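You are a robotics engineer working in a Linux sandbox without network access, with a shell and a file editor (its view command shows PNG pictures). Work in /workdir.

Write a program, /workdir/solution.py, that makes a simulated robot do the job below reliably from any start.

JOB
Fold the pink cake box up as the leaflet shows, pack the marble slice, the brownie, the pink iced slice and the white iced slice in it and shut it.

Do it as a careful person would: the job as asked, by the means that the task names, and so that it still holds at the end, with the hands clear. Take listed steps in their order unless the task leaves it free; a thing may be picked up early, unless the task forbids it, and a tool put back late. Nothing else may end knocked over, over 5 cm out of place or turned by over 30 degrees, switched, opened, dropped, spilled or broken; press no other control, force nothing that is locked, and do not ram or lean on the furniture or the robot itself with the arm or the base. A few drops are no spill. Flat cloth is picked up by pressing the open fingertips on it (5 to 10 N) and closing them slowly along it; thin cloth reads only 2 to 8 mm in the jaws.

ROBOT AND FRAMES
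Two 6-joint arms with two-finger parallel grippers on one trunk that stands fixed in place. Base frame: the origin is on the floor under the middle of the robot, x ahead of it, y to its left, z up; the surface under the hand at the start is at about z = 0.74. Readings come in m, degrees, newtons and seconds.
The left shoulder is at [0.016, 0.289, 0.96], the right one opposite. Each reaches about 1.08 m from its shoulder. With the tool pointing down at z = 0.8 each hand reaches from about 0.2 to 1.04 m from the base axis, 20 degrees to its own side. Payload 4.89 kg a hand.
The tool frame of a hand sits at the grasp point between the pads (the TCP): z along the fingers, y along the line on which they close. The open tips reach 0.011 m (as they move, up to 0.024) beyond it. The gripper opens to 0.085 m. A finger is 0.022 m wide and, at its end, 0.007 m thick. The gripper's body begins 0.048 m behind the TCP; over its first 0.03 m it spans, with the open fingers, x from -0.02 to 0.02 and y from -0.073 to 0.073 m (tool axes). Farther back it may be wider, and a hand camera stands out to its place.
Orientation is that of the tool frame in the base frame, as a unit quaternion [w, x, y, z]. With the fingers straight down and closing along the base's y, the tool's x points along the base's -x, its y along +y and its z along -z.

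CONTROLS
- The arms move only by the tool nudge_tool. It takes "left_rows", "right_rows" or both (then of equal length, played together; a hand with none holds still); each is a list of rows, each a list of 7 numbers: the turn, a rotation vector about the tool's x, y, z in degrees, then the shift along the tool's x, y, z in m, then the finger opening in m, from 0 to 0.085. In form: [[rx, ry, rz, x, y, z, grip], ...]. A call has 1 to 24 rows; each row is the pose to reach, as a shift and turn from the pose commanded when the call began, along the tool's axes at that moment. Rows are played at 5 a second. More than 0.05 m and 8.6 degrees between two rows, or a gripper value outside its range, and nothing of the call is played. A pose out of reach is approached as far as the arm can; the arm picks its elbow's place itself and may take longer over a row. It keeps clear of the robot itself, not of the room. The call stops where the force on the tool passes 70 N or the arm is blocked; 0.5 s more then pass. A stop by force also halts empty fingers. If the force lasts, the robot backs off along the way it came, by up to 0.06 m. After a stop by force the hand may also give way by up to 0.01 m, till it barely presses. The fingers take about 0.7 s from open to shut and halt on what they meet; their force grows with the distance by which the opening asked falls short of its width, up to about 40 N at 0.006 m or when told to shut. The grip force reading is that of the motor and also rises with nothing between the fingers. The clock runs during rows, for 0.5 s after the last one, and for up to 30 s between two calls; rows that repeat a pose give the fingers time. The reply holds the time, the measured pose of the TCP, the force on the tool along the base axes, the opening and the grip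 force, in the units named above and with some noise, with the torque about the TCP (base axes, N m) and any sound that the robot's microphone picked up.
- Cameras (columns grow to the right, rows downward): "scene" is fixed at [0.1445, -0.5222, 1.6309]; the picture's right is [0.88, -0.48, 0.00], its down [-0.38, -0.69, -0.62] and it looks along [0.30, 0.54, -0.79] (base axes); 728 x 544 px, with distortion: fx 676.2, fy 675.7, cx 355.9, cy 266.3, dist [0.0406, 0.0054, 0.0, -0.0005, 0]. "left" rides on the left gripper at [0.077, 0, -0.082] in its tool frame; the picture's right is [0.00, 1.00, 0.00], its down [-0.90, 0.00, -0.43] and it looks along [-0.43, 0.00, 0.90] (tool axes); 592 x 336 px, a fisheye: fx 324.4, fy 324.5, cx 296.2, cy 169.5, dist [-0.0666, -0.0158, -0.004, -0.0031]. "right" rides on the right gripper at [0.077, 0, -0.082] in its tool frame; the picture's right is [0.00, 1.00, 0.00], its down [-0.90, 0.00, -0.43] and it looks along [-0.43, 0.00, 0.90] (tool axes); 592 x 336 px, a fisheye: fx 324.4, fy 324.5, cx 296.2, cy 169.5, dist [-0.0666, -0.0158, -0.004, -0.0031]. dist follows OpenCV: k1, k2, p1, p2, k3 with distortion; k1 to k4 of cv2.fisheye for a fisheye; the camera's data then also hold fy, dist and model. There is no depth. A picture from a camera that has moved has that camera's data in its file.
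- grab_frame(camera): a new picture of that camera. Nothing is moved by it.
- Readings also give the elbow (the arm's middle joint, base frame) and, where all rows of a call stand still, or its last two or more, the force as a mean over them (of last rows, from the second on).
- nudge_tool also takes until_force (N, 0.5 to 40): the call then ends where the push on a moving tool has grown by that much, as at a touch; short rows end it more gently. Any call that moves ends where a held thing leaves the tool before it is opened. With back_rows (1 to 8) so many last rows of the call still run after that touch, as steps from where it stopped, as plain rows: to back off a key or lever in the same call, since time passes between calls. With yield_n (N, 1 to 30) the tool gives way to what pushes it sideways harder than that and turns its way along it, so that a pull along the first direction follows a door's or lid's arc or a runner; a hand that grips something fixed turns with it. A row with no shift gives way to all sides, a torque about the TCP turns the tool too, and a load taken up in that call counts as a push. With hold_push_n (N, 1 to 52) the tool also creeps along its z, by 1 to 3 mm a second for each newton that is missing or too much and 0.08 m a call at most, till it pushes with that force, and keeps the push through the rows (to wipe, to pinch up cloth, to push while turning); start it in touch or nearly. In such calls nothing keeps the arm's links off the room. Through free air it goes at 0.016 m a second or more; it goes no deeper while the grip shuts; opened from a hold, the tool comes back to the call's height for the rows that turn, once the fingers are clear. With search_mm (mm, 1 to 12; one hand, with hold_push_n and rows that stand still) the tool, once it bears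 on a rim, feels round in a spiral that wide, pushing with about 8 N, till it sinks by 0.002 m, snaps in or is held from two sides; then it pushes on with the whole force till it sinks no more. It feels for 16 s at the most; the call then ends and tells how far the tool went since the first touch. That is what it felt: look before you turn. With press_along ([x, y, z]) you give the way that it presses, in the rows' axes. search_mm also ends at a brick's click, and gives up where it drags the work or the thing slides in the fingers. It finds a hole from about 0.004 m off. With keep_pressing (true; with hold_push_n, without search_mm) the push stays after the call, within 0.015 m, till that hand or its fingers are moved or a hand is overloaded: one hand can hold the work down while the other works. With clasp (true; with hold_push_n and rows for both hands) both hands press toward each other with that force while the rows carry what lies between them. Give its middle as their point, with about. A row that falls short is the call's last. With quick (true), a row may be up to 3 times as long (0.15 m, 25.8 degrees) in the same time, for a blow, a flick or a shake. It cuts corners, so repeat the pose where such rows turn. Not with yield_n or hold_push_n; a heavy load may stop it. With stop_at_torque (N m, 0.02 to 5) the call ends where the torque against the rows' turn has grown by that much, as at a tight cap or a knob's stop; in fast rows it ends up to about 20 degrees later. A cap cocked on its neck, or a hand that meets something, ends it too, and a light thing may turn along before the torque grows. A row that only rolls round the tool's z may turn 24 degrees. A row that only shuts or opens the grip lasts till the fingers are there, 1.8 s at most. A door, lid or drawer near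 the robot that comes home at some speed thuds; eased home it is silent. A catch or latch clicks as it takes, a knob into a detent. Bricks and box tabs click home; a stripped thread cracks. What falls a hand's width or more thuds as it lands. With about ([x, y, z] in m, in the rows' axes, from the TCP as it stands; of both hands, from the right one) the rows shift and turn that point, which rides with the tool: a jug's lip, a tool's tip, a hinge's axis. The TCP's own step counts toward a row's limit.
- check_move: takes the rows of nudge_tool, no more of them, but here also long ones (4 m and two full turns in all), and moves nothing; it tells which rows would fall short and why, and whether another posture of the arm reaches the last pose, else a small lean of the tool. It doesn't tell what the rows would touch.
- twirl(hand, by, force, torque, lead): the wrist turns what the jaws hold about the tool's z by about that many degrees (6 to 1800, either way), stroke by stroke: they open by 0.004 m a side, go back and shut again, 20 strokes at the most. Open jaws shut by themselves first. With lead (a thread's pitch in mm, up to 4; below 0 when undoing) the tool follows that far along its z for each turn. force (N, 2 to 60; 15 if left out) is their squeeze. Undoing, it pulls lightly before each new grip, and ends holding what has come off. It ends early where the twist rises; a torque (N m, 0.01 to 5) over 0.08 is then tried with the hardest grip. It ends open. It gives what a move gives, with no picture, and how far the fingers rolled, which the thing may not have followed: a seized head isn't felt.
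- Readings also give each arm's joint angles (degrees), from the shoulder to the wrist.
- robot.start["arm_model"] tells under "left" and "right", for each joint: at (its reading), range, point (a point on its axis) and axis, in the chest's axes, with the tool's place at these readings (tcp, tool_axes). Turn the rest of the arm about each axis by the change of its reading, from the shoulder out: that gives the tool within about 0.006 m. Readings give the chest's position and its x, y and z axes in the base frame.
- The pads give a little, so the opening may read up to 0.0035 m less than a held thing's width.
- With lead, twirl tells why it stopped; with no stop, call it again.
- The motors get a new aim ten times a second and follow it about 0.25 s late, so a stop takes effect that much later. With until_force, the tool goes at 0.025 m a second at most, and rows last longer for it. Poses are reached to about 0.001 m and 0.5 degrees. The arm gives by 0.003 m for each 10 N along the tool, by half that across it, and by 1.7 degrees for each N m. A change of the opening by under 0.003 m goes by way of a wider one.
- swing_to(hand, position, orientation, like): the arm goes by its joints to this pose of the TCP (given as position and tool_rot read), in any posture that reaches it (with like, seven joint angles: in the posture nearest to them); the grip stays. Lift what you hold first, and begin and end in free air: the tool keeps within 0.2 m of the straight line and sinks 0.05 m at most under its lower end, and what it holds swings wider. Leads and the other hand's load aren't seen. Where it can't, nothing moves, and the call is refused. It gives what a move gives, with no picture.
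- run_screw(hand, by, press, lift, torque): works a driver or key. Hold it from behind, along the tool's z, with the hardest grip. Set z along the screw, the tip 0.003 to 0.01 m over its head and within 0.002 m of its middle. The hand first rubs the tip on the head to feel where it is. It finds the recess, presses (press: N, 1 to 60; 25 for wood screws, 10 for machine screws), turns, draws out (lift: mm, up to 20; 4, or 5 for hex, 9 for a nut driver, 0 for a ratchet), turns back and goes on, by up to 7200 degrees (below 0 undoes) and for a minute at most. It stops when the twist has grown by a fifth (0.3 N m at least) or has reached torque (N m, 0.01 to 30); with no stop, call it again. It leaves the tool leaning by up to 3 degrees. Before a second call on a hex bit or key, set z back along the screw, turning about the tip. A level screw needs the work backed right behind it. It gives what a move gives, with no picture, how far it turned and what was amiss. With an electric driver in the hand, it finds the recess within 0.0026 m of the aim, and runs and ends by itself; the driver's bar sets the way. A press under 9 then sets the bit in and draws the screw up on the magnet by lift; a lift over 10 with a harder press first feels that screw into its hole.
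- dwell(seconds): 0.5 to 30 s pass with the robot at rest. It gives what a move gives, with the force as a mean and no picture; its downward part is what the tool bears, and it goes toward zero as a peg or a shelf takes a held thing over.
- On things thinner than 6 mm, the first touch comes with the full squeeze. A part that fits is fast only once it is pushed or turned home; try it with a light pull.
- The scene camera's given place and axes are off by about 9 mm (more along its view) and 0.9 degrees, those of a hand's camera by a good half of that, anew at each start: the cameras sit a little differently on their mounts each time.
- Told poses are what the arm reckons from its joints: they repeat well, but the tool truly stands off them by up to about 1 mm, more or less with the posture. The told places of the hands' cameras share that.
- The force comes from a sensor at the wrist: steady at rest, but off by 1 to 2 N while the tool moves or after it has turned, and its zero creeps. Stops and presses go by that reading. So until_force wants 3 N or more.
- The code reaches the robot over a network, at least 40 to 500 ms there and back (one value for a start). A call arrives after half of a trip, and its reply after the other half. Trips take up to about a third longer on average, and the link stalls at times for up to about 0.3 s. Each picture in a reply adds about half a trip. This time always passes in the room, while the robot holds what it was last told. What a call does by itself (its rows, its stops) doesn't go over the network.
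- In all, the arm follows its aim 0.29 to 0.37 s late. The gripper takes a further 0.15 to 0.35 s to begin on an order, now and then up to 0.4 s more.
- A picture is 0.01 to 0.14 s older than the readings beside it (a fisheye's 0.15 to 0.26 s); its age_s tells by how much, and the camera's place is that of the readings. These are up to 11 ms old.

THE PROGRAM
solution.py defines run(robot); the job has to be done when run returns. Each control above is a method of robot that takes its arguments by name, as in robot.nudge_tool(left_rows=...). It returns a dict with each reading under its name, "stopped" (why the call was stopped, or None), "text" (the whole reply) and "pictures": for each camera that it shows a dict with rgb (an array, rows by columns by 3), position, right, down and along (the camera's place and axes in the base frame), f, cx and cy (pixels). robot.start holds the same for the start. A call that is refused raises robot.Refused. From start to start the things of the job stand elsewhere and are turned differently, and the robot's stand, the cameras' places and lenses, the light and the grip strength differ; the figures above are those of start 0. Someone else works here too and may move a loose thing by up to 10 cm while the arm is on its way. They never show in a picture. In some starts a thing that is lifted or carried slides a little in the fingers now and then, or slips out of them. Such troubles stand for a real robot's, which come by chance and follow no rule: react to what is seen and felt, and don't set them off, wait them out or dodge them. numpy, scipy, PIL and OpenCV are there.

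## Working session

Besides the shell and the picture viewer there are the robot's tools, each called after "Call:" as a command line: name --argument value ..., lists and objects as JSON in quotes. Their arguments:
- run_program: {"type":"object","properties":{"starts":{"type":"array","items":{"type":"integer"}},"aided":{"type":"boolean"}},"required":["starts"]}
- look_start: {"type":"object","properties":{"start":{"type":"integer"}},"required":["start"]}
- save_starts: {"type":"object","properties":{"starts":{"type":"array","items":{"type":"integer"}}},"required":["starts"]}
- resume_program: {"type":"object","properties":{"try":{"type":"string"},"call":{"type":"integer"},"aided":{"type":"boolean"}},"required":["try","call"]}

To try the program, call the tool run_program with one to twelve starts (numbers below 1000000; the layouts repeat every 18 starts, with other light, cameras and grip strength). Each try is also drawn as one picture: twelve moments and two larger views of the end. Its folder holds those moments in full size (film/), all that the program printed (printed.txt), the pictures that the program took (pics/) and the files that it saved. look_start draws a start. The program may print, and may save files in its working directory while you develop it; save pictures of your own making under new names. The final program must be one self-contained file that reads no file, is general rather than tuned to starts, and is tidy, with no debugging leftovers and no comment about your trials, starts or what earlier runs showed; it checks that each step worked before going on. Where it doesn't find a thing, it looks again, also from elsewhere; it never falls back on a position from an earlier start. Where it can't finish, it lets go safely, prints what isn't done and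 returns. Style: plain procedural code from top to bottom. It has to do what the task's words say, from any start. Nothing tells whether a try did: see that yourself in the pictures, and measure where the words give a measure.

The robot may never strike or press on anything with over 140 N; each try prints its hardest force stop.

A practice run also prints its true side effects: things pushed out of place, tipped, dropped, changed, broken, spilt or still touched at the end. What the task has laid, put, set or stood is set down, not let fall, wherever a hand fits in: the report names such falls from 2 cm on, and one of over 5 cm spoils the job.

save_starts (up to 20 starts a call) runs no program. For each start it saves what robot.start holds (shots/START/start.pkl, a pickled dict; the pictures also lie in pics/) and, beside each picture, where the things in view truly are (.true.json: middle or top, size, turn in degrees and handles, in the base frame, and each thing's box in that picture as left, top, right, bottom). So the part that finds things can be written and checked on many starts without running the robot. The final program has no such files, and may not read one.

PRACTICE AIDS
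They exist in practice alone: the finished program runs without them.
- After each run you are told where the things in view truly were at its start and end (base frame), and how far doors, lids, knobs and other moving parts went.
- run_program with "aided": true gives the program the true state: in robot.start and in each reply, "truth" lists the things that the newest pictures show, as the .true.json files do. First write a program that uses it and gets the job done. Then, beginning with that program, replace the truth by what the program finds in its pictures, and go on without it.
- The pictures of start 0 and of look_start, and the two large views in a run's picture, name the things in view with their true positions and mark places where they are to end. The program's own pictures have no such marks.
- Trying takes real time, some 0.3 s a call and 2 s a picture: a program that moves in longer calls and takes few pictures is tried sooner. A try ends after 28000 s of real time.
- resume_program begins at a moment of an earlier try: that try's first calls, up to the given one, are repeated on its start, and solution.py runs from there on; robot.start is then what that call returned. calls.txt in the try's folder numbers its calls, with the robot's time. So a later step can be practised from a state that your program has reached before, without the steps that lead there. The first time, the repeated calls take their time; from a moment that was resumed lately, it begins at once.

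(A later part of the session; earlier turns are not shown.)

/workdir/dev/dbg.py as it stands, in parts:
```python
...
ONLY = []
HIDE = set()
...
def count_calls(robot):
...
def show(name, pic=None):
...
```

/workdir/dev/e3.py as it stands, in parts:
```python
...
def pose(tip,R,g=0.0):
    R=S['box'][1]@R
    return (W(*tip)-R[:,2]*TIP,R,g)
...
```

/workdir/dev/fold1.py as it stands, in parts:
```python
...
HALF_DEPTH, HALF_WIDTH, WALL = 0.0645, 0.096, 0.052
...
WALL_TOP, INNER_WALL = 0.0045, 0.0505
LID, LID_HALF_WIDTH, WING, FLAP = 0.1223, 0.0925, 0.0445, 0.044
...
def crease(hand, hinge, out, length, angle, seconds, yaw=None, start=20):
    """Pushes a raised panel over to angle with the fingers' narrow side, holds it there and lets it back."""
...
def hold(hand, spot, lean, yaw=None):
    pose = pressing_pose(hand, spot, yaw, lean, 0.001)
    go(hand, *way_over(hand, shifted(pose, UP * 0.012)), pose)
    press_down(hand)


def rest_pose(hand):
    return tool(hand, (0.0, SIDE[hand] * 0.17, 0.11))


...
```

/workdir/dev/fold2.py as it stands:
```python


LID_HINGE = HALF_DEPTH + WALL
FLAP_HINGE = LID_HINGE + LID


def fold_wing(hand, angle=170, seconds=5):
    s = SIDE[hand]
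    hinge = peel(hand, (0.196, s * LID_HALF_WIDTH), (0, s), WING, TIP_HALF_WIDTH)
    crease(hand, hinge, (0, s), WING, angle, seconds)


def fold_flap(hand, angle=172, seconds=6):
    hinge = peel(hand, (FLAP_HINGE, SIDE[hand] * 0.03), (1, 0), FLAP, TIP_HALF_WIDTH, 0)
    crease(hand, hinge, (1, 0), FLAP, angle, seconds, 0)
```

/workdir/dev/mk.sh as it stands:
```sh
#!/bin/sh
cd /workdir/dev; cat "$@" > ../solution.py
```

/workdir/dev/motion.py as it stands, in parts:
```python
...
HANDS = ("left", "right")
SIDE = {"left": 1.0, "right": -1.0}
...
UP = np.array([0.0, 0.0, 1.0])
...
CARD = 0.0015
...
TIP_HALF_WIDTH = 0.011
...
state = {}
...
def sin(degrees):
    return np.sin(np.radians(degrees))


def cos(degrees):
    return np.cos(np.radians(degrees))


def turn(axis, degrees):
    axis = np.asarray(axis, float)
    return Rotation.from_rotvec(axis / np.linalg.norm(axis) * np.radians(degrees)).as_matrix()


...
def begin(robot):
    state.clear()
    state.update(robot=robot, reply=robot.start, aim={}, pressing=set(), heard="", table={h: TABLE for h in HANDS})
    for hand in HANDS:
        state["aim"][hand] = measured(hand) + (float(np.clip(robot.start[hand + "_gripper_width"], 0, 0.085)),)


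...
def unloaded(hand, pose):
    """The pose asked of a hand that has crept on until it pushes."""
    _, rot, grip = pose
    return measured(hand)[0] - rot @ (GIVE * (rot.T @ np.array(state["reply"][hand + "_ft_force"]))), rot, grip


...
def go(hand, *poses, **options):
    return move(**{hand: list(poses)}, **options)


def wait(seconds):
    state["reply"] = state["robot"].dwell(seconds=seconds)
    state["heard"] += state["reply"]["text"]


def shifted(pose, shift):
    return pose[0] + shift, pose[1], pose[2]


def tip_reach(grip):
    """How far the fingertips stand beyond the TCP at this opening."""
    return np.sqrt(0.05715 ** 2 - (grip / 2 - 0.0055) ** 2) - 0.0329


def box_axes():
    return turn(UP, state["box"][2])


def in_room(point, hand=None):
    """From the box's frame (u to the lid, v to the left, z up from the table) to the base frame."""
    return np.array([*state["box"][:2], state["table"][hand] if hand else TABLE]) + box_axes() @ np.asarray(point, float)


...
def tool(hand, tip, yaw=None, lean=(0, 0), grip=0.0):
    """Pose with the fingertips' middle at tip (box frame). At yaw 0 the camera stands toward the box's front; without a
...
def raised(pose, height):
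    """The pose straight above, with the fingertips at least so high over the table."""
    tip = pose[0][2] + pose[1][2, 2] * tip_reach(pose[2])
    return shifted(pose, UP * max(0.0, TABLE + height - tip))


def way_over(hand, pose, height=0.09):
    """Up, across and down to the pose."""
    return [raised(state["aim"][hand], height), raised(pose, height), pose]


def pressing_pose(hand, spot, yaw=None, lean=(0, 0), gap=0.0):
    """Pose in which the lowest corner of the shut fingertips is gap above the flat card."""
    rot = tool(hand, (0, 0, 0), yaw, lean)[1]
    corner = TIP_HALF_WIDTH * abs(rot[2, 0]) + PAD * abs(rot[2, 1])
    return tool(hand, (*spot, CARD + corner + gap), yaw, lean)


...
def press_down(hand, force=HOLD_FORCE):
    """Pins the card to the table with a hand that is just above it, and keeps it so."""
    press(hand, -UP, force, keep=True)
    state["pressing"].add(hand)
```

Call:
resume_program --try "029_start0" --call 121 --aided true

```text
start 0: the program ran to its end; ended at 308 s after 13 calls; force stops 1, the hardest at 70 N; side effects: slice box is still touched; picture: runs/030_start0/film.png
truly, at the start (base frame, m): pink cake box middle [0.409, 0.124, 0.741], turned -104.0 degrees; marble slice middle [0.393, -0.274, 0.755], turned -45.0 degrees; pink cake box inside top [0.41, 0.124, 0.742], turned -104.0 degrees; brownie middle [0.453, -0.333, 0.755], turned -45.0 degrees; pink iced slice middle [0.523, -0.262, 0.755], turned -45.0 degrees; white iced slice middle [0.463, -0.203, 0.755], turned -45.0 degrees; pink cake box lid middle [0.581, 0.08, 0.741], turned to -0.0 degrees (shut 90.0, open 0.0); cake finger tray middle [0.458, -0.268, 0.745], turned -45.0 degrees; pink cake box lid flap middle [0.662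, 0.059, 0.741], turned to -0.0 degrees (shut 90.0, open 0.0); pink cake box left lid wing middle [0.612, 0.188, 0.741], turned to 0.0 degrees (shut 90.0, open 0.0); pink cake box back wall middle [0.497, 0.102, 0.741], turned to -0.0 degrees (shut 90.0, open 0.0); pink cake box right lid wing middle [0.556, -0.029, 0.741], turned to 0.0 degrees (shut 90.0, open 0.0); pink cake box left back ear middle [0.527, 0.22, 0.741], turned to 0.0 degrees (shut 90.0, open 0.0); pink cake box right back ear middle [0.466, -0.016, 0.741], turned to 0.0 degrees (shut 90.0, open 0.0); pink cake box left side middle [0.44, 0.243, 0.741], turned to -0.0 degrees (shut 90.0, open 0.0); box leaflet middle [0.9, 0.09, 0.873], turned -88.0 degrees
truly, at the end (base frame, m): pink cake box middle [0.452, 0.165, 0.741], turned -92.0 degrees; marble slice middle [0.393, -0.274, 0.755], turned -45.0 degrees; pink cake box inside top [0.454, 0.165, 0.742], turned -92.0 degrees; brownie middle [0.453, -0.333, 0.755], turned -45.0 degrees; pink iced slice middle [0.523, -0.262, 0.755], turned -45.0 degrees; white iced slice middle [0.463, -0.203, 0.755], turned -45.0 degrees; pink cake box left side middle [0.456, 0.261, 0.767], turned to 89.1 degrees (shut 90.0, open 0.0); pink cake box left front ear middle [0.392, 0.234, 0.767], turned to 89.6 degrees (shut 90.0, open 0.0); pink cake box inner wall middle [0.393, 0.167, 0.768], turned to 91.5 degrees (shut 90.0, open 0.0); pink cake box front wall middle [0.388, 0.167, 0.767], turned to 89.5 degrees (shut 90.0, open 0.0); pink cake box wall top middle [0.39, 0.167, 0.793], turned to 87.7 degrees (shut 90.0, open 0.0); pink cake box left back ear middle [0.521, 0.232, 0.767], turned to 81.1 degrees (shut 90.0, open 0.0); pink cake box back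 wall middle [0.543, 0.162, 0.741], turned to 0.8 degrees (shut 90.0, open 0.0); pink cake box right front ear middle [0.388, 0.1, 0.767], turned to 89.6 degrees (shut 90.0, open 0.0); pink cake box right back ear middle [0.516, 0.094, 0.767], turned to 82.4 degrees (shut 90.0, open 0.0); pink cake box right side middle [0.449, 0.068, 0.767], turned to 89.1 degrees (shut 90.0, open 0.0)
truly, parts that move: pink cake box lid turns from 90 (shut) to 0 (open) degrees: -0 at the start, -0.4 to 5.8 on the way, 5.8 at the end; pink cake box lid flap turns from 90 (shut) to 0 (open) degrees: -0 at the start, -0 to 171.1 on the way, 101.8 at the end; pink cake box left lid wing turns from 90 (shut) to 0 (open) degrees: 0 at the start, 0 to 167.9 on the way, 98.8 at the end; pink cake box back wall turns from 90 (shut) to 0 (open) degrees: -0 at the start, -0.2 to 0.8 on the way, 0.8 at the end; pink cake box right lid wing turns from 90 (shut) to 0 (open) degrees: 0 at the start, 0 to 170.3 on the way, 100.8 at the end; pink cake box left back ear turns from 90 (shut) to 0 (open) degrees: 0 at the start, 0 to 81.1 on the way, 81.1 at the end; pink cake box right back ear turns from 90 (shut) to 0 (open) degrees: 0 at the start, 0 to 82.5 on the way, 82.4 at the end; pink cake box left side turns from 90 (shut) to 0 (open) degrees: -0 at the start, -0 to 89.2 on the way, 89.1 at the end
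4 table t=288 STOP R[255.0,-29.6,0.4] F[1,0,1] g0 | lbe=81 lf=102 rlw=101 | box[-1, 1, 1] -0 tilt0 ['stopped in row 9 (left hand): the force on the tool passed its limit at 70 N (the readings']
6 edge t=292 R[248.9,-30.3,0.5] F[9,-1,0] g0 | lbe=81 lf=105 rlw=101 | box[-1, 1, 1] -0 tilt0 
7 peeled t=294 R[195.2,-29.5,120.6] F[0,0,-1] g0 | lbe=81 lf=102 rbe=82 rlw=101 | box[-1, 1, 1] -0 tilt0 
8 left at t=296 R[262.8,-30.4,4.0] F[0,0,0] g0 | lbe=81 lid=6 lf=102 rlw=101 | box[-1, 1, 1] -0 tilt0 
9 creased t=299 R[76.9,-30.5,167.5] F[0,0,0] g0 | lbe=81 llw=99 rbe=82 | box[-1, 1, 1] -0 tilt0 
12 up t=307 R[163.6,-30.6,197.1] F[0,0,-1] g0 | lbe=81 llw=99 rbe=82 | box[-1, 1, 1] -0 tilt0 
13 up t=307 R[163.6,-30.6,197.1] F[0,0,-1] g0 | lbe=81 rbe=82 | box[-1, 1, 1] -0 tilt0
```

```bash
cd /workdir/dev; cat >> dbg.py <<'EOF'
def resume(robot, box, grips=(0.0, 0.0)):
    begin(count_calls(robot)); state['box'] = np.array(box, float)
    for h, g in zip(HANDS, grips):
        a = state['aim'][h]; state['aim'][h] = (a[0], a[1], g)
        if np.linalg.norm(state['reply'][h + '_ft_force']) > 8: state['aim'][h] = unloaded(h, state['aim'][h])
EOF
cat >> fold2.py <<'EOF'


def swung(pose, hinge, degrees, hand):
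    """The pose turned toward the box's front about a crease that runs along v through hinge (u, z)."""
    pivot, rot = in_room((hinge[0], 0, hinge[1]), hand), turn(box_axes()[:, 1], -degrees)
    return pivot + rot @ (pose[0] - pivot), rot @ pose[1], pose[2]


def gripping(pose, grip):
    return pose[0], pose[1], grip


def raise_back(hand, wing=100):
    """Takes a wing and swings the back wall up by it."""
    s = SIDE[hand]
    up_wing = np.array([0, s * cos(wing), sin(wing)])
    rot = box_axes() @ turn((1, 0, 0), s * (wing - 90)) @ turn((0, 1, 0), 25) @ np.diag([1.0, -1.0, -1.0])
    pinch = (in_room(np.array([0.183, s * LID_HALF_WIDTH, CARD / 2]) + up_wing * 0.02, hand) - rot[:, 2] * tip_reach(0), rot, 0.0)
    ready = gripping(pinch, 0.026)
    go(hand, *way_over(hand, shifted(ready, -rot[:, 2] * 0.045)), ready, *[pinch] * 4)
    show('pinched')
    arc = [swung(pinch, (HALF_DEPTH, CARD / 2), a, hand) for a in np.linspace(0, 90, 13)]
    go(hand, *arc[1:7])
    show('half')
    go(hand, *arc[7:])
    show('up')
    wait(5)
    last = gripping(arc[7], 0.026)
    go(hand, *arc[11:6:-1], *[last] * 4)
    show('open')
    go(hand, shifted(last, -last[1][:, 2] * 0.05))
EOF
cat > m3.py <<'EOF'
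def run(robot):
    resume(robot,[0.453,0.164,-1.7]); HIDE.update(['lfe','rfe','ls','rs','fw','iw','wt'])
    ONLY[:]=['right']; hand='right'
    hold('left',(-0.01,0.04),(0,22))
    raise_back('right'); show('up','right'); show('up','left')
EOF
./mk.sh motion.py fold1.py fold2.py dbg.py m3.py
```

```text
(no output)
```

Call:
resume_program --try "029_start0" --call 121 --aided true

```text
start 0: the program ran to its end; ended at 309 s after 11 calls; force stops 0; side effects: slice box is still touched; picture: runs/031_start0/film.png
truly, at the start (base frame, m): pink cake box middle [0.409, 0.124, 0.741], turned -104.0 degrees; marble slice middle [0.393, -0.274, 0.755], turned -45.0 degrees; pink cake box inside top [0.41, 0.124, 0.742], turned -104.0 degrees; brownie middle [0.453, -0.333, 0.755], turned -45.0 degrees; pink iced slice middle [0.523, -0.262, 0.755], turned -45.0 degrees; white iced slice middle [0.463, -0.203, 0.755], turned -45.0 degrees; pink cake box lid middle [0.581, 0.08, 0.741], turned to -0.0 degrees (shut 90.0, open 0.0); cake finger tray middle [0.458, -0.268, 0.745], turned -45.0 degrees; pink cake box lid flap middle [0.662, 0.059, 0.741], turned to -0.0 degrees (shut 90.0, open 0.0); pink cake box left lid wing middle [0.612, 0.188, 0.741], turned to 0.0 degrees (shut 90.0, open 0.0); pink cake box back wall middle [0.497, 0.102, 0.741], turned to -0.0 degrees (shut 90.0, open 0.0); pink cake box right lid wing middle [0.556, -0.029, 0.741], turned to 0.0 degrees (shut 90.0, open 0.0); pink cake box left back ear middle [0.527, 0.22, 0.741], turned to 0.0 degrees (shut 90.0, open 0.0); pink cake box right back ear middle [0.466, -0.016, 0.741], turned to 0.0 degrees (shut 90.0, open 0.0); pink cake box left side middle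 [0.44, 0.243, 0.741], turned to -0.0 degrees (shut 90.0, open 0.0); box leaflet middle [0.9, 0.09, 0.873], turned -88.0 degrees
truly, at the end (base frame, m): pink cake box middle [0.453, 0.165, 0.741], turned -93.0 degrees; marble slice middle [0.393, -0.274, 0.755], turned -45.0 degrees; brownie middle [0.453, -0.333, 0.755], turned -45.0 degrees; pink iced slice middle [0.523, -0.262, 0.755], turned -45.0 degrees; white iced slice middle [0.463, -0.203, 0.755], turned -45.0 degrees; pink cake box left side middle [0.458, 0.261, 0.767], turned to 88.6 degrees (shut 90.0, open 0.0); pink cake box left front ear middle [0.394, 0.235, 0.767], turned to 89.9 degrees (shut 90.0, open 0.0); pink cake box inner wall middle [0.394, 0.168, 0.768], turned to 101.6 degrees (shut 90.0, open 0.0); pink cake box front wall middle [0.389, 0.168, 0.767], turned to 89.6 degrees (shut 90.0, open 0.0); pink cake box wall top middle [0.391, 0.168, 0.794], turned to 77.5 degrees (shut 90.0, open 0.0); pink cake box left back ear middle [0.521, 0.231, 0.767], turned to 85.0 degrees (shut 90.0, open 0.0); pink cake box right lid wing middle [0.596, 0.069, 0.826], turned to 99.9 degrees (shut 90.0, open 0.0); pink cake box back wall middle [0.539, 0.161, 0.756], turned to 36.5 degrees (shut 90.0, open 0.0); pink cake box right front ear middle [0.388, 0.1, 0.767], turned to 89.9 degrees (shut 90.0, open 0.0); pink cake box lid flap middle [0.641, 0.157, 0.859], turned to 101.7 degrees (shut 90.0, open 0.0); pink cake box right back ear middle [0.515, 0.093, 0.767], turned to 85.0 degrees (shut 90.0, open 0.0)
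truly, parts that move: pink cake box lid turns from 90 (shut) to 0 (open) degrees: -0 at the start, -0.1 to 4.8 on the way, 0.1 at the end; pink cake box lid flap turns from 90 (shut) to 0 (open) degrees: -0 at the start, -0 to 101.7 on the way, 101.7 at the end; pink cake box left lid wing turns from 90 (shut) to 0 (open) degrees: 0 at the start, 0 to 98.9 on the way, 96.2 at the end; pink cake box back wall turns from 90 (shut) to 0 (open) degrees: -0 at the start, -0.2 to 84.3 on the way, 36.5 at the end; pink cake box right lid wing turns from 90 (shut) to 0 (open) degrees: 0 at the start, 0 to 100.9 on the way, 99.9 at the end; pink cake box left back ear turns from 90 (shut) to 0 (open) degrees: 0 at the start, 0 to 89.2 on the way, 85 at the end; pink cake box right back ear turns from 90 (shut) to 0 (open) degrees: 0 at the start, 0 to 89.2 on the way, 85 at the end; pink cake box left side turns from 90 (shut) to 0 (open) degrees: -0 at the start, -0 to 89.1 on the way, 88.6 at the end
4 pinched t=293 R[183.1,-88.2,20.5] F[1,0,1] g2 | lbe=81 llw=99 lf=102 rbe=82 rlw=100 | box[0, 0, 1] -0 tilt0 
5 half t=295 R[135.6,-88.8,98.4] F[3,-2,0] g2 | bw=44 lbe=86 llw=99 lid=1 lf=102 rbe=86 rlw=100 | box[0, 0, 1] -0 tilt0 
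6 up t=297 R[47.9,-90.6,120.4] F[8,-5,3] g2 | bw=84 lbe=89 llw=96 lid=5 lf=102 rbe=89 rlw=99 | box[-1, 0, 1] -1 tilt0 
8 open t=306 R[121.5,-88.1,106.9] F[0,-1,1] g26 | bw=36 lbe=85 llw=96 lf=102 rbe=85 rlw=100 | box[0, 1, 1] -1 tilt0 
10 up t=308 R[98.8,-81.3,150.6] F[1,-1,1] g26 | bw=36 lbe=85 lf=102 rbe=85 rlw=100 | box[0, 1, 1] -1 tilt0 
11 up t=308 R[98.8,-81.3,150.6] F[1,-1,1] g26 | bw=36 lbe=85 lf=102 rbe=85 rlw=100 | box[0, 1, 1] -1 tilt0
```

```bash
cd /workdir/dev; cat >> fold2.py <<'EOF'


def hold_front(hand, force=20):
    """Pins the box down by the top of its front wall."""
    pose = shifted(pressing_pose(hand, (-HALF_DEPTH + WALL_TOP / 2 - 0.002, SIDE[hand] * 0.05), None, (-15, SIDE[hand] * 22)), UP * (WALL + 0.003))
    go(hand, *way_over(hand, shifted(pose, UP * 0.012), 0.1), pose)
    press_down(hand, force)


def on_lid(hand, back, lid, distance=LID - 0.012):
    """Pose in which the fingers' narrow side pushes the lid from behind, at these angles of back wall and lid."""
    slope = back + lid
    hinge = np.array([HALF_DEPTH + WALL * cos(back), 0, CARD / 2 + WALL * sin(back)])
    along, outer = np.array([cos(slope), 0, sin(slope)]), np.array([sin(slope), 0, -cos(slope)])
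    if slope < 90:
        spot = hinge + along * LID + outer * CARD / 2 - UP * (LID - distance)
    else:
        spot = hinge + along * distance + outer * CARD / 2
    return tool(hand, spot + (TIP_HALF_WIDTH, SIDE[hand] * 0.025, 0), 0)
EOF
cat > m3.py <<'EOF'
def run(robot):
    resume(robot,[0.453,0.165,-2.6],(0,0.026)); HIDE.update(['lfe','rfe','ls','rs','fw','iw','rbe'])
    ONLY[:]=['right']; hand='right'
    hold_front('left'); show('held')
    go(hand,*way_over(hand,on_lid(hand,25,0),0.19)); show('behind')
    go(hand,*[on_lid(hand,b,0) for b in (36,45,54,63,72,81,90)]); show('vertical')
    go(hand,*[on_lid(hand,90,l) for l in (9,18,27,36,45)]); show('45','left')
    go('left',raised(state['aim']['left'],0.075),tool('left',(-0.04,0.2,0.1))); show('free')
    for l in (55,65,72,78,84,90,92):
        go(hand,on_lid(hand,90,l),step=0.008); show('l%d'%l)
    wait(5); show('waited')
    go(hand,*[on_lid(hand,90,l) for l in (85,80,70,60,45,30)],step=0.01); show('off','left')
EOF
./mk.sh motion.py fold1.py fold2.py dbg.py m3.py; tail -2 ../runs/031_start0/calls.txt
```

```text
131 308.4 s grab_frame
132 308.9 s grab_frame
```

Call:
resume_program --try "031_start0" --call 132 --aided true

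```text
start 0: the program ran to its end; ended at 349 s after 18 calls; force stops 0; side effects: none; picture: runs/032_start0/film.png
truly, at the start (base frame, m): pink cake box middle [0.409, 0.124, 0.741], turned -104.0 degrees; marble slice middle [0.393, -0.274, 0.755], turned -45.0 degrees; pink cake box inside top [0.41, 0.124, 0.742], turned -104.0 degrees; brownie middle [0.453, -0.333, 0.755], turned -45.0 degrees; pink iced slice middle [0.523, -0.262, 0.755], turned -45.0 degrees; white iced slice middle [0.463, -0.203, 0.755], turned -45.0 degrees; pink cake box lid middle [0.581, 0.08, 0.741], turned to -0.0 degrees (shut 90.0, open 0.0); cake finger tray middle [0.458, -0.268, 0.745], turned -45.0 degrees; pink cake box lid flap middle [0.662, 0.059, 0.741], turned to -0.0 degrees (shut 90.0, open 0.0); pink cake box left lid wing middle [0.612, 0.188, 0.741], turned to 0.0 degrees (shut 90.0, open 0.0); pink cake box back wall middle [0.497, 0.102, 0.741], turned to -0.0 degrees (shut 90.0, open 0.0); pink cake box right lid wing middle [0.556, -0.029, 0.741], turned to 0.0 degrees (shut 90.0, open 0.0); pink cake box left back ear middle [0.527, 0.22, 0.741], turned to 0.0 degrees (shut 90.0, open 0.0); pink cake box right back ear middle [0.466, -0.016, 0.741], turned to 0.0 degrees (shut 90.0, open 0.0); pink cake box left side middle [0.44, 0.243, 0.741], turned to -0.0 degrees (shut 90.0, open 0.0); box leaflet middle [0.9, 0.09, 0.873], turned -88.0 degrees
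truly, at the end (base frame, m): pink cake box middle [0.268, 0.247, 0.741], turned -122.0 degrees; marble slice middle [0.393, -0.274, 0.755], turned -45.0 degrees; pink cake box inside top [0.269, 0.246, 0.742], turned -122.0 degrees; brownie middle [0.453, -0.333, 0.755], turned -45.0 degrees; pink iced slice middle [0.523, -0.262, 0.755], turned -45.0 degrees; white iced slice middle [0.463, -0.203, 0.755], turned -45.0 degrees; pink cake box lid flap middle [0.428, 0.146, 0.846], turned to 102.4 degrees (shut 90.0, open 0.0); pink cake box left lid wing middle [0.443, 0.243, 0.81], turned to 96.1 degrees (shut 90.0, open 0.0); pink cake box lid middle [0.404, 0.161, 0.793], turned to 28.0 degrees (shut 90.0, open 0.0); pink cake box left side middle [0.319, 0.329, 0.767], turned to 88.8 degrees (shut 90.0, open 0.0); pink cake box left back ear middle [0.361, 0.27, 0.767], turned to 81.3 degrees (shut 90.0, open 0.0); pink cake box right lid wing middle [0.348, 0.091, 0.81], turned to 99.8 degrees (shut 90.0, open 0.0); pink cake box left front ear middle [0.251, 0.337, 0.767], turned to 89.6 degrees (shut 90.0, open 0.0); pink cake box back wall middle [0.344, 0.199, 0.747], turned to 13.2 degrees (shut 90.0, open 0.0); pink cake box wall top middle [0.215, 0.28, 0.794], turned to 76.3 degrees (shut 90.0, open 0.0); pink cake box right back ear middle [0.286, 0.153, 0.767], turned to 82.6 degrees (shut 90.0, open 0.0)
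truly, parts that move: pink cake box lid turns from 90 (shut) to 0 (open) degrees: -0 at the start, -0.1 to 62.4 on the way, 28 at the end; pink cake box lid flap turns from 90 (shut) to 0 (open) degrees: -0 at the start, -0 to 139.1 on the way, 102.4 at the end; pink cake box left lid wing turns from 90 (shut) to 0 (open) degrees: 0 at the start, 0 to 98.9 on the way, 96.1 at the end; pink cake box back wall turns from 90 (shut) to 0 (open) degrees: -0 at the start, -0.2 to 90.5 on the way, 13.2 at the end; pink cake box right lid wing turns from 90 (shut) to 0 (open) degrees: 0 at the start, 0 to 100.9 on the way, 99.8 at the end; pink cake box left back ear turns from 90 (shut) to 0 (open) degrees: 0 at the start, 0 to 90 on the way, 81.3 at the end; pink cake box right back ear turns from 90 (shut) to 0 (open) degrees: 0 at the start, 0 to 89.2 on the way, 82.6 at the end; pink cake box left side turns from 90 (shut) to 0 (open) degrees: -0 at the start, -0 to 89.1 on the way, 88.8 at the end
2 held t=314 R[99.9,-80.3,150.5] F[1,-1,1] g26 | lbe=85 lf=102 rlw=100 wt=78 | box[0, 0, 1] -0 tilt0 
4 behind t=321 R[234.4,-24.6,62.3] F[0,0,0] g0 | bw=36 lbe=85 llw=96 lf=102 rlw=100 wt=78 | box[0, 0, 1] -0 tilt0 
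5 vertical t=323 R[77.2,-24.4,163.3] F[0,-1,-1] g0 | bw=85 lbe=89 llw=96 lid=6 lf=102 rlw=100 wt=78 | box[0, 0, 1] -0 tilt0 
7 45 t=325 R[-0.7,-24.1,131.7] F[0,0,0] g0 | lbe=90 llw=96 lid=44 lf=102 rlw=100 wt=78 | box[0, 0, 2] -0 tilt1 
8 free t=328 R[-0.9,-23.8,131.5] F[0,0,0] g0 | bw=56 lbe=87 llw=96 lid=22 lf=102 rlw=100 wt=76 | box[-116, 40, 1] -26 tilt0 
9 l55 t=331 R[-13.7,-24.0,117.6] F[0,0,-1] g0 | bw=48 lbe=87 llw=96 lid=21 lf=102 rlw=100 wt=76 | box[-149, 53, 1] -27 tilt0 
10 l65 t=332 R[-23.6,-24.2,100.5] F[0,0,0] g0 | bw=39 lbe=86 llw=96 lid=19 lf=102 rlw=100 | box[-180, 69, 1] -28 tilt0 
11 l72 t=334 R[-28.3,-23.6,89.5] F[2,0,2] g0 | bw=25 lbe=83 llw=96 lid=34 lf=102 rlw=100 | box[-191, 73, 1] -29 tilt0 
12 l78 t=335 R[-32.0,-25.1,76.5] F[2,1,2] g0 | bw=5 lbe=81 llw=96 lid=58 lf=102 rlw=100 | box[-189, 72, 1] -30 tilt0 
13 l84 t=336 R[-31.6,-25.4,71.1] F[8,-4,16] g0 | lbe=81 llw=96 lid=62 lf=106 rlw=100 | box[-189, 72, 1] -30 tilt0 
14 l90 t=338 R[-27.5,-26.1,67.8] F[16,-11,32] g0 | lbe=81 llw=96 lid=60 lf=122 rlw=100 | box[-192, 73, 1] -29 tilt0 
15 l92 t=339 R[-26.2,-26.1,66.3] F[18,-14,38] g0 | lbe=81 llw=96 lid=59 lf=129 rlw=100 | box[-192, 73, 1] -29 tilt0 
16 waited t=345 R[-26.1,-25.6,66.0] F[19,-13,36] g0 | lbe=81 llw=96 lid=58 lf=139 rlw=100 | box[-192, 73, 1] -29 tilt0 
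18 off t=348 R[20.9,-25.3,147.2] F[0,0,-1] g0 | bw=13 lbe=81 llw=96 lid=28 lf=102 rlw=100 wt=76 | box[-189, 74, 1] -29 tilt0
```

```bash
cd /workdir/dev; python3 - <<'EOF'
s=open('fold2.py').read()
i=s.index('def hold_front')
s=s[:i]+'''def hold_front(hand, force=20):
    """Pins the box down by the outer edge of its front wall's top, out of the way of the lid."""
    spot = (-HALF_DEPTH + 0.0045 - TIP_HALF_WIDTH, SIDE[hand] * 0.05, WALL + CARD + 0.005)
    pose = tool(hand, spot, 0, (-6, SIDE[hand] * 15))
    go(hand, *way_over(hand, shifted(pose, UP * 0.012), 0.1), pose)
    press_down(hand, force)


def on_lid(hand, back, lid, distance=LID - 0.012):
    """Pose in which the fingers' narrow side pushes the lid from behind, at these angles of back wall and lid."""
    slope = back + lid
    hinge = np.array([HALF_DEPTH + WALL * cos(back), 0, CARD / 2 + WALL * sin(back)])
    along, outer = np.array([cos(slope), 0, sin(slope)]), np.array([sin(slope), 0, -cos(slope)])
    if slope < 90:
        spot = hinge + along * LID + outer * CARD / 2 - UP * (LID - distance)
    else:
        spot = hinge + along * distance + outer * CARD / 2
    return tool(hand, spot + (TIP_HALF_WIDTH, SIDE[hand] * 0.04, 0.001), 0, (0, SIDE[hand] * 10))
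'''
open('fold2.py','w').write(s)
EOF
cat > m3.py <<'EOF'
def run(robot):
    resume(robot,[0.453,0.165,-2.6],(0,0.026)); HIDE.update(['lfe','rfe','ls','rs','fw','iw','rbe'])
    hand='left'
    go('left',raised(state['aim']['left'],0.08),raised(rest_pose('left'),0.19))
    hold_front('right'); show('held'); ONLY[:]=['left']
    go(hand,*way_over(hand,on_lid(hand,25,0),0.19)); show('behind')
    go(hand,*[on_lid(hand,b,0) for b in (36,45,54,63,72,81,90)]); show('vertical')
    go(hand,*[on_lid(hand,90,l) for l in (9,18,27,36,45)]); show('45','left')
    for l in (55,65,72,78,84,90,92):
        go(hand,on_lid(hand,90,l),step=0.008); show('l%d'%l)
    wait(5); show('waited')
    go(hand,*[on_lid(hand,90,l) for l in (85,80,70,60,45,30)],step=0.01); show('off','left')
EOF
./mk.sh motion.py fold1.py fold2.py dbg.py m3.py
```

```text
(no output)
```

Call:
resume_program --try "031_start0" --call 132 --aided true

```text
start 0: the program ran to its end; ended at 351 s after 18 calls; force stops 0; side effects: slice box roll is still touched; slice box inner is still touched; picture: runs/033_start0/film.png
truly, at the start (base frame, m): pink cake box middle [0.409, 0.124, 0.741], turned -104.0 degrees; marble slice middle [0.393, -0.274, 0.755], turned -45.0 degrees; pink cake box inside top [0.41, 0.124, 0.742], turned -104.0 degrees; brownie middle [0.453, -0.333, 0.755], turned -45.0 degrees; pink iced slice middle [0.523, -0.262, 0.755], turned -45.0 degrees; white iced slice middle [0.463, -0.203, 0.755], turned -45.0 degrees; pink cake box lid middle [0.581, 0.08, 0.741], turned to -0.0 degrees (shut 90.0, open 0.0); cake finger tray middle [0.458, -0.268, 0.745], turned -45.0 degrees; pink cake box lid flap middle [0.662, 0.059, 0.741], turned to -0.0 degrees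 (shut 90.0, open 0.0); pink cake box left lid wing middle [0.612, 0.188, 0.741], turned to 0.0 degrees (shut 90.0, open 0.0); pink cake box back wall middle [0.497, 0.102, 0.741], turned to -0.0 degrees (shut 90.0, open 0.0); pink cake box right lid wing middle [0.556, -0.029, 0.741], turned to 0.0 degrees (shut 90.0, open 0.0); pink cake box left back ear middle [0.527, 0.22, 0.741], turned to 0.0 degrees (shut 90.0, open 0.0); pink cake box right back ear middle [0.466, -0.016, 0.741], turned to 0.0 degrees (shut 90.0, open 0.0); pink cake box left side middle [0.44, 0.243, 0.741], turned to -0.0 degrees (shut 90.0, open 0.0); box leaflet middle [0.9, 0.09, 0.873], turned -88.0 degrees
truly, at the end (base frame, m): pink cake box middle [0.454, 0.166, 0.741], turned -92.0 degrees; marble slice middle [0.393, -0.274, 0.755], turned -45.0 degrees; pink cake box inside top [0.455, 0.166, 0.742], turned -92.0 degrees; brownie middle [0.453, -0.333, 0.755], turned -45.0 degrees; pink iced slice middle [0.523, -0.262, 0.755], turned -45.0 degrees; white iced slice middle [0.463, -0.203, 0.755], turned -45.0 degrees; pink cake box wall top middle [0.392, 0.168, 0.793], turned to 80.1 degrees (shut 90.0, open 0.0); pink cake box front wall middle [0.389, 0.169, 0.767], turned to 90.5 degrees (shut 90.0, open 0.0); pink cake box inner wall middle [0.394, 0.168, 0.768], turned to 100.3 degrees (shut 90.0, open 0.0); pink cake box lid flap middle [0.423, 0.167, 0.855], turned to 101.2 degrees (shut 90.0, open 0.0); pink cake box right lid wing middle [0.46, 0.077, 0.821], turned to 99.8 degrees (shut 90.0, open 0.0); pink cake box lid middle [0.479, 0.165, 0.833], turned to 55.5 degrees (shut 90.0, open 0.0); pink cake box right side middle [0.45, 0.07, 0.767], turned to 89.3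 degrees (shut 90.0, open 0.0); pink cake box left lid wing middle [0.467, 0.256, 0.821], turned to 96.1 degrees (shut 90.0, open 0.0); pink cake box right back ear middle [0.513, 0.095, 0.767], turned to 89.2 degrees (shut 90.0, open 0.0); pink cake box left back ear middle [0.519, 0.232, 0.767], turned to 89.2 degrees (shut 90.0, open 0.0)
truly, parts that move: pink cake box lid turns from 90 (shut) to 0 (open) degrees: -0 at the start, -0 to 91.4 on the way, 55.5 at the end; pink cake box lid flap turns from 90 (shut) to 0 (open) degrees: -0 at the start, -0 to 101.7 on the way, 101.2 at the end; pink cake box left lid wing turns from 90 (shut) to 0 (open) degrees: 0 at the start, 0 to 96.2 on the way, 96.1 at the end; pink cake box back wall turns from 90 (shut) to 0 (open) degrees: -0 at the start, -0 to 36.5 on the way, 35.4 at the end; pink cake box right lid wing turns from 90 (shut) to 0 (open) degrees: 0 at the start, 0 to 99.9 on the way, 99.8 at the end; pink cake box left back ear turns from 90 (shut) to 0 (open) degrees: 0 at the start, 0 to 90 on the way, 89.2 at the end; pink cake box right back ear turns from 90 (shut) to 0 (open) degrees: 0 at the start, 0 to 90 on the way, 89.2 at the end; pink cake box left side turns from 90 (shut) to 0 (open) degrees: -0 at the start, -0 to 89.3 on the way, 89.3 at the end
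4 held t=322 L[-0.8,170.8,188.1] F[-1,-1,0] g0 R[-70.6,-49.9,53.4] F[-2,-4,20] g0 | bw=35 lbe=85 llw=96 wt=78 | box[0, 0, 1] -0 tilt0 
5 behind t=326 L[232.7,40.0,62.0] F[2,0,-1] g0 | llw=96 lf=102 rlw=100 wt=78 | box[0, 0, 1] 1 tilt0 
6 vertical t=328 L[75.8,40.0,163.8] F[3,1,-2] g0 | llw=96 lid=6 lf=102 rlw=100 wt=79 | box[0, 0, 1] 1 tilt0 
8 45 t=330 L[-2.8,39.7,132.5] F[3,0,0] g0 | llw=96 lid=45 lf=102 rlw=100 wt=79 | box[0, 0, 1] 1 tilt0 
9 l55 t=332 L[-15.2,39.6,118.1] F[3,0,-1] g0 | lbe=90 llw=96 lid=54 lf=102 rlw=100 wt=79 | box[0, 1, 1] 1 tilt0 
10 l65 t=334 L[-24.6,40.1,101.7] F[3,0,-1] g0 | lbe=90 llw=96 lid=64 lf=102 rlw=100 wt=79 | box[0, 1, 1] 1 tilt0 
11 l72 t=335 L[-30.0,39.8,89.8] F[3,1,0] g0 | lbe=90 llw=96 lid=71 lf=102 rlw=100 wt=79 | box[0, 1, 1] 1 tilt0 
12 l78 t=336 L[-33.3,39.6,78.0] F[2,1,0] g0 | lbe=90 llw=96 lid=77 lf=102 rlw=100 wt=79 | box[0, 1, 1] 1 tilt0 
13 l84 t=338 L[-34.8,40.0,66.6] F[3,0,0] g0 | lbe=90 llw=96 lid=83 lf=101 rlw=100 wt=79 | box[0, 1, 1] 1 tilt0 
14 l90 t=339 L[-35.6,40.2,55.5] F[3,1,1] g0 | lbe=90 llw=96 lid=89 lf=101 rlw=100 wt=80 | box[0, 1, 1] 1 tilt0 
15 l92 t=340 L[-35.6,40.4,51.7] F[2,1,0] g0 | lbe=90 llw=96 lid=91 lf=101 rlw=100 wt=80 | box[0, 1, 1] 1 tilt0 
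16 waited t=346 L[-35.6,40.4,51.4] F[3,1,0] g0 | lbe=90 llw=96 lid=91 lf=101 rlw=100 wt=80 | box[0, 1, 1] 1 tilt0 
18 off t=350 L[20.4,40.3,149.5] F[2,0,-1] g0 | lbe=89 llw=96 lid=56 lf=101 rlw=100 wt=80 | box[1, 1, 1] 1 tilt0
```

```bash
cd /workdir/dev; python3 - <<'EOF'
s=open('fold2.py').read()
s=s.replace("def fold_flap(hand, angle=172, seconds=6)","def fold_flap(hand, angle=100, seconds=0.5)")
i=s.index('def on_lid')
s=s[:i]+'''def hold_front_top(hand):
    pose = shifted(pressing_pose(hand, (-HALF_DEPTH + WALL_TOP / 2 - 0.002, SIDE[hand] * 0.05), None, (-15, SIDE[hand] * 22)), UP * (WALL + 0.003))
    go(hand, *way_over(hand, shifted(pose, UP * 0.012), 0.1), pose)
    press_down(hand, 30)


def shut_lid(hand):
    def way(slope):
        return np.array([cos(slope), 0, sin(slope)])

    def corner(back, lid):
        return np.array([HALF_DEPTH, SIDE[hand] * 0.035, CARD / 2]) + way(back) * WALL + way(back + lid) * LID

    def rear_finger(spot, lean, grip):
        return tool(hand, spot + way(180 - lean) * grip / 2, None, (lean, 0), grip)

    def behind(back):
        return rear_finger(corner(back, 0) + (0.002, 0, -0.012), 0, 0.085)

    def on_lid(back, lid, distance, lean, grip):
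        return rear_finger(corner(back, lid) - way(back + lid) * distance + way(back + lid - 90) * CARD / 2, lean, grip)

    def tucking(back, lid, flap, grip=0.048, distance=0.024):
        rear = np.sqrt(grip ** 2 - (distance * sin(flap)) ** 2) - distance * cos(flap)
        lean = 180 - back - lid - np.degrees(np.arcsin(distance * sin(flap) / grip))
        return on_lid(back, lid, rear, lean, grip)

    go(hand, *way_over(hand, behind(25), 0.2)); show('behind', 'scene')
    go(hand, *[behind(back) for back in (36, 45, 54, 63, 72, 81, 90)]); show('vertical')
    go(hand, *[on_lid(90, lid, 0.012 + lid * 0.0004, lid * 0.8, 0.085) for lid in (9, 18, 27, 36, 45)]); show('45')
    go(hand, *[on_lid(90, 45, 0.03, 36, 0.048)] * 3); show('narrowed', 'scene')
    go(hand, *[tucking(*a) for a in ((90, 47, 50), (89, 50, 65), (88, 53, 80))], step=0.01); show('80', 'scene')
    go(hand, *[tucking(*a) for a in ((87, 57, 92), (86, 62, 102), (86, 69, 102))], step=0.01); show('102', 'scene')
    go(hand, tucking(86, 78, 101), step=0.006); show('in', 'scene')
    go(hand, *[on_lid(87, 77, 0.046, lean, 0.07) for lean in (-12, -6, 0, 6, 12)]); show('let go', 'scene')
    go(hand, *[on_lid(*a, 0.046, 12, 0.07) for a in ((88, 82), (89, 87), (90, 92))], step=0.004); show('shut', 'scene')
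    wait(3)
    go(hand, raised(state['aim'][hand], 0.12)); show('off', 'scene')
'''
open('fold2.py','w').write(s)
EOF
cat > m3.py <<'EOF'
def run(robot):
    resume(robot,[0.453,0.164,-1.5]); HIDE.update(['lfe','rfe','ls','rs','fw','iw','rbe']); ONLY[:]=['right']
    fold_flap('right'); hold_front_top('left'); raise_back('right'); show('up','right')
    go('left',raised(state['aim']['left'],0.08),raised(rest_pose('left'),0.19))
    hold_front('right'); show('held','scene'); ONLY[:]=['left']; HIDE.update(['llw','rlw'])
    shut_lid('left')
    go('right',raised(state['aim']['right'],0.1)); wait(10); show('end','scene')
EOF
./mk.sh motion.py fold1.py fold2.py dbg.py m3.py; sed -n 108,112p ../runs/029_start0/calls.txt
```

```text
108 249.2 s dwell
109 251.2 s nudge_tool
110 251.5 s grab_frame
111 255.5 s nudge_tool
112 257.5 s nudge_tool
```

Call:
resume_program --try "029_start0" --call 110 --aided true

```text
start 0: the program ran to its end; ended at 356 s after 46 calls; force stops 0; side effects: slice box lid is still touched; picture: runs/034_start0/film.png
truly, at the start (base frame, m): pink cake box middle [0.409, 0.124, 0.741], turned -104.0 degrees; marble slice middle [0.393, -0.274, 0.755], turned -45.0 degrees; pink cake box inside top [0.41, 0.124, 0.742], turned -104.0 degrees; brownie middle [0.453, -0.333, 0.755], turned -45.0 degrees; pink iced slice middle [0.523, -0.262, 0.755], turned -45.0 degrees; white iced slice middle [0.463, -0.203, 0.755], turned -45.0 degrees; pink cake box lid middle [0.581, 0.08, 0.741], turned to -0.0 degrees (shut 90.0, open 0.0); cake finger tray middle [0.458, -0.268, 0.745], turned -45.0 degrees; pink cake box lid flap middle [0.662, 0.059, 0.741], turned to -0.0 degrees (shut 90.0, open 0.0); pink cake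 box left lid wing middle [0.612, 0.188, 0.741], turned to 0.0 degrees (shut 90.0, open 0.0); pink cake box back wall middle [0.497, 0.102, 0.741], turned to -0.0 degrees (shut 90.0, open 0.0); pink cake box right lid wing middle [0.556, -0.029, 0.741], turned to 0.0 degrees (shut 90.0, open 0.0); pink cake box left back ear middle [0.527, 0.22, 0.741], turned to 0.0 degrees (shut 90.0, open 0.0); pink cake box right back ear middle [0.466, -0.016, 0.741], turned to 0.0 degrees (shut 90.0, open 0.0); pink cake box left side middle [0.44, 0.243, 0.741], turned to -0.0 degrees (shut 90.0, open 0.0); box leaflet middle [0.9, 0.09, 0.873], turned -88.0 degrees
truly, at the end (base frame, m): pink cake box middle [0.462, 0.171, 0.741], turned -85.0 degrees; marble slice middle [0.393, -0.274, 0.755], turned -45.0 degrees; pink cake box inside top [0.464, 0.171, 0.742], turned -85.0 degrees; brownie middle [0.453, -0.333, 0.755], turned -45.0 degrees; pink iced slice middle [0.523, -0.262, 0.755], turned -45.0 degrees; white iced slice middle [0.463, -0.203, 0.755], turned -45.0 degrees; pink cake box lid flap middle [0.427, 0.168, 0.882], turned to -48.2 degrees (shut 90.0, open 0.0); pink cake box wall top middle [0.4, 0.166, 0.793], turned to 85.7 degrees (shut 90.0, open 0.0); pink cake box lid middle [0.481, 0.173, 0.826], turned to 62.2 degrees (shut 90.0, open 0.0); pink cake box left lid wing middle [0.46, 0.261, 0.812], turned to 98.3 degrees (shut 90.0, open 0.0); pink cake box front wall middle [0.398, 0.166, 0.767], turned to 89.5 degrees (shut 90.0, open 0.0); pink cake box inner wall middle [0.403, 0.166, 0.768], turned to 93.5 degrees (shut 90.0, open 0.0); pink cake box right lid wing middle [0.475, 0.083, 0.812], turned to 99.9 degrees (shut 90.0, open 0.0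); pink cake box left side middle [0.454, 0.267, 0.767], turned to 89.5 degrees (shut 90.0, open 0.0); pink cake box right side middle [0.47, 0.075, 0.767], turned to 89.5 degrees (shut 90.0, open 0.0); pink cake box left back ear middle [0.519, 0.244, 0.767], turned to 89.3 degrees (shut 90.0, open 0.0)
truly, parts that move: pink cake box lid turns from 90 (shut) to 0 (open) degrees: -0 at the start, -0 to 94.7 on the way, 62.2 at the end; pink cake box lid flap turns from 90 (shut) to 0 (open) degrees: -0 at the start, -89.4 to 96 on the way, -48.2 at the end; pink cake box left lid wing turns from 90 (shut) to 0 (open) degrees: 0 at the start, 0 to 167.9 on the way, 98.3 at the end; pink cake box back wall turns from 90 (shut) to 0 (open) degrees: -0 at the start, -0.2 to 37.3 on the way, 24.2 at the end; pink cake box right lid wing turns from 90 (shut) to 0 (open) degrees: 0 at the start, 0 to 170.3 on the way, 99.9 at the end; pink cake box left back ear turns from 90 (shut) to 0 (open) degrees: 0 at the start, 0 to 89.8 on the way, 89.3 at the end; pink cake box right back ear turns from 90 (shut) to 0 (open) degrees: 0 at the start, 0 to 90 on the way, 89.5 at the end; pink cake box left side turns from 90 (shut) to 0 (open) degrees: -0 at the start, -0 to 89.5 on the way, 89.5 at the end
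2 table t=257 STOP R[298.6,-30.1,0.3] F[1,0,1] g0 | lbe=81 llw=99 rlw=101 | box[0, 0, 1] 0 tilt0 
4 edge t=261 R[293.7,-30.2,0.4] F[9,2,0] g0 | lbe=81 llw=99 rlw=101 | box[0, 0, 1] 0 tilt0 
5 peeled t=263 R[281.5,-30.5,31.2] F[8,-1,4] g0 | lbe=81 llw=99 lf=43 rlw=101 | box[-1, 0, 1] -0 tilt0 
6 left at t=265 R[305.4,-29.5,3.6] F[0,0,-1] g0 | lbe=81 llw=99 lf=17 rlw=101 | box[-1, 0, 1] -0 tilt0 
7 creased t=268 R[246.0,-30.0,36.7] F[2,0,-1] g0 | lbe=81 llw=99 lf=96 rlw=101 | box[-1, 0, 1] -0 tilt0 
13 pinched t=285 R[184.1,-89.0,20.3] F[1,-1,2] g2 | lbe=81 lf=50 rlw=100 wt=88 | box[-1, 0, 1] -0 tilt0 
14 half t=287 R[139.0,-91.9,98.4] F[9,-6,0] g2 | bw=24 lbe=82 lid=19 lf=50 rlw=100 wt=87 | box[-2, 0, 5] -0 tilt4 
15 up t=290 R[45.7,-89.4,121.4] F[2,0,4] g2 | llw=99 lid=5 lf=50 rlw=100 wt=86 | box[-1, 0, 1] -0 tilt0 
17 open t=299 R[120.9,-88.5,105.0] F[1,-1,1] g26 | bw=37 lbe=86 lid=5 lf=50 rlw=100 wt=86 | box[-1, 0, 1] -0 tilt0 
19 up t=300 R[98.5,-80.7,149.0] F[1,-1,1] g26 | lbe=86 lid=5 lf=50 rlw=100 wt=86 | box[-1, 0, 1] -0 tilt0 
24 held t=313 R[-70.5,-49.5,53.4] F[-1,-5,20] g0 | bw=35 lbe=85 llw=99 rlw=100 wt=86 | box[-2, 0, 1] -0 tilt0 
26 behind t=317 L[181.8,36.2,60.9] F[0,0,0] g85 | bw=24 lbe=83 lid=4 lf=76 wt=86 | box[-2, 1, 1] -0 tilt0 
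27 vertical t=320 L[24.5,34.7,162.3] F[0,0,-1] g85 | lbe=89 lid=12 lf=39 wt=86 | box[-2, 1, 1] -0 tilt0 
28 45 t=322 L[-34.3,34.9,144.0] F[-1,0,5] g85 | lid=44 lf=-34 wt=86 | box[-2, 1, 1] -0 tilt0 
30 narrowed t=323 L[-19.6,35.1,132.3] F[-3,-1,5] g49 | lid=58 lf=-60 wt=86 | box[-2, 1, 1] -0 tilt0 
32 80 t=326 L[-22.5,35.6,111.5] F[-1,-1,4] g48 | lbe=89 lid=58 lf=-49 wt=86 | box[-1, 1, 1] -0 tilt0 
34 102 t=328 L[-23.9,35.2,83.7] F[-1,-1,2] g49 | lbe=89 lid=69 lf=-60 wt=86 | box[-1, 1, 1] -0 tilt0 
36 in t=330 L[-27.7,35.4,69.0] F[1,0,1] g49 | lbe=89 lid=76 lf=-61 wt=86 | box[-1, 1, 1] -0 tilt0 
38 let go t=333 L[-40.2,35.7,82.5] F[0,1,2] g71 | lbe=89 lid=77 lf=-62 wt=86 | box[-1, 1, 1] -0 tilt0 
40 shut t=336 L[-45.0,35.4,59.3] F[0,-1,5] g71 | lbe=90 lid=94 lf=-89 wt=86 | box[-1, 1, 1] -0 tilt0 
43 off t=342 L[-46.4,35.3,119.5] F[-1,0,0] g71 | lid=95 lf=-89 wt=86 | box[-1, 1, 1] -0 tilt0 
46 end t=355 L[-46.0,35.2,119.4] F[-1,0,0] g71 | lbe=89 lid=62 lf=-48 wt=86 | box[9, 7, 1] 6 tilt0
```

```bash
cd /workdir/dev; cat > m3.py <<'EOF'
def run(robot):
    resume(robot,[0.453,0.164,-1.5]); HIDE.update(['lfe','rfe','ls','rs','fw','iw','rbe','lbe','llw','wt']); ONLY[:]=['right']; hand='right'
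    def inside(a): return tool(hand,(0.196,-(LID_HALF_WIDTH+0.035*cos(a)-0.011),0.035*sin(a)+0.002))
    go(hand,*way_over(hand,inside(112),0.07),*[inside(a) for a in (100,90,75,60,45,30,15,3)]); show('flat'); wait(3)
    go(hand,raised(inside(3),0.07)); show('let go'); wait(3); show('later')
    go(hand,*way_over(hand,tool(hand,(0.196,-0.158,0.002)),0.07))
    crease(hand,(0.196,-LID_HALF_WIDTH),(0,-1),WING,60,1,start=8); show('after 60')
    go(hand,*way_over(hand,tool(hand,(0.196,-0.155,0.02)),0.07))
    crease(hand,(0.196,-LID_HALF_WIDTH),(0,-1),WING,97,3,start=45); show('after 97')
EOF
./mk.sh motion.py fold1.py fold2.py dbg.py m3.py
```

```text
(no output)
```

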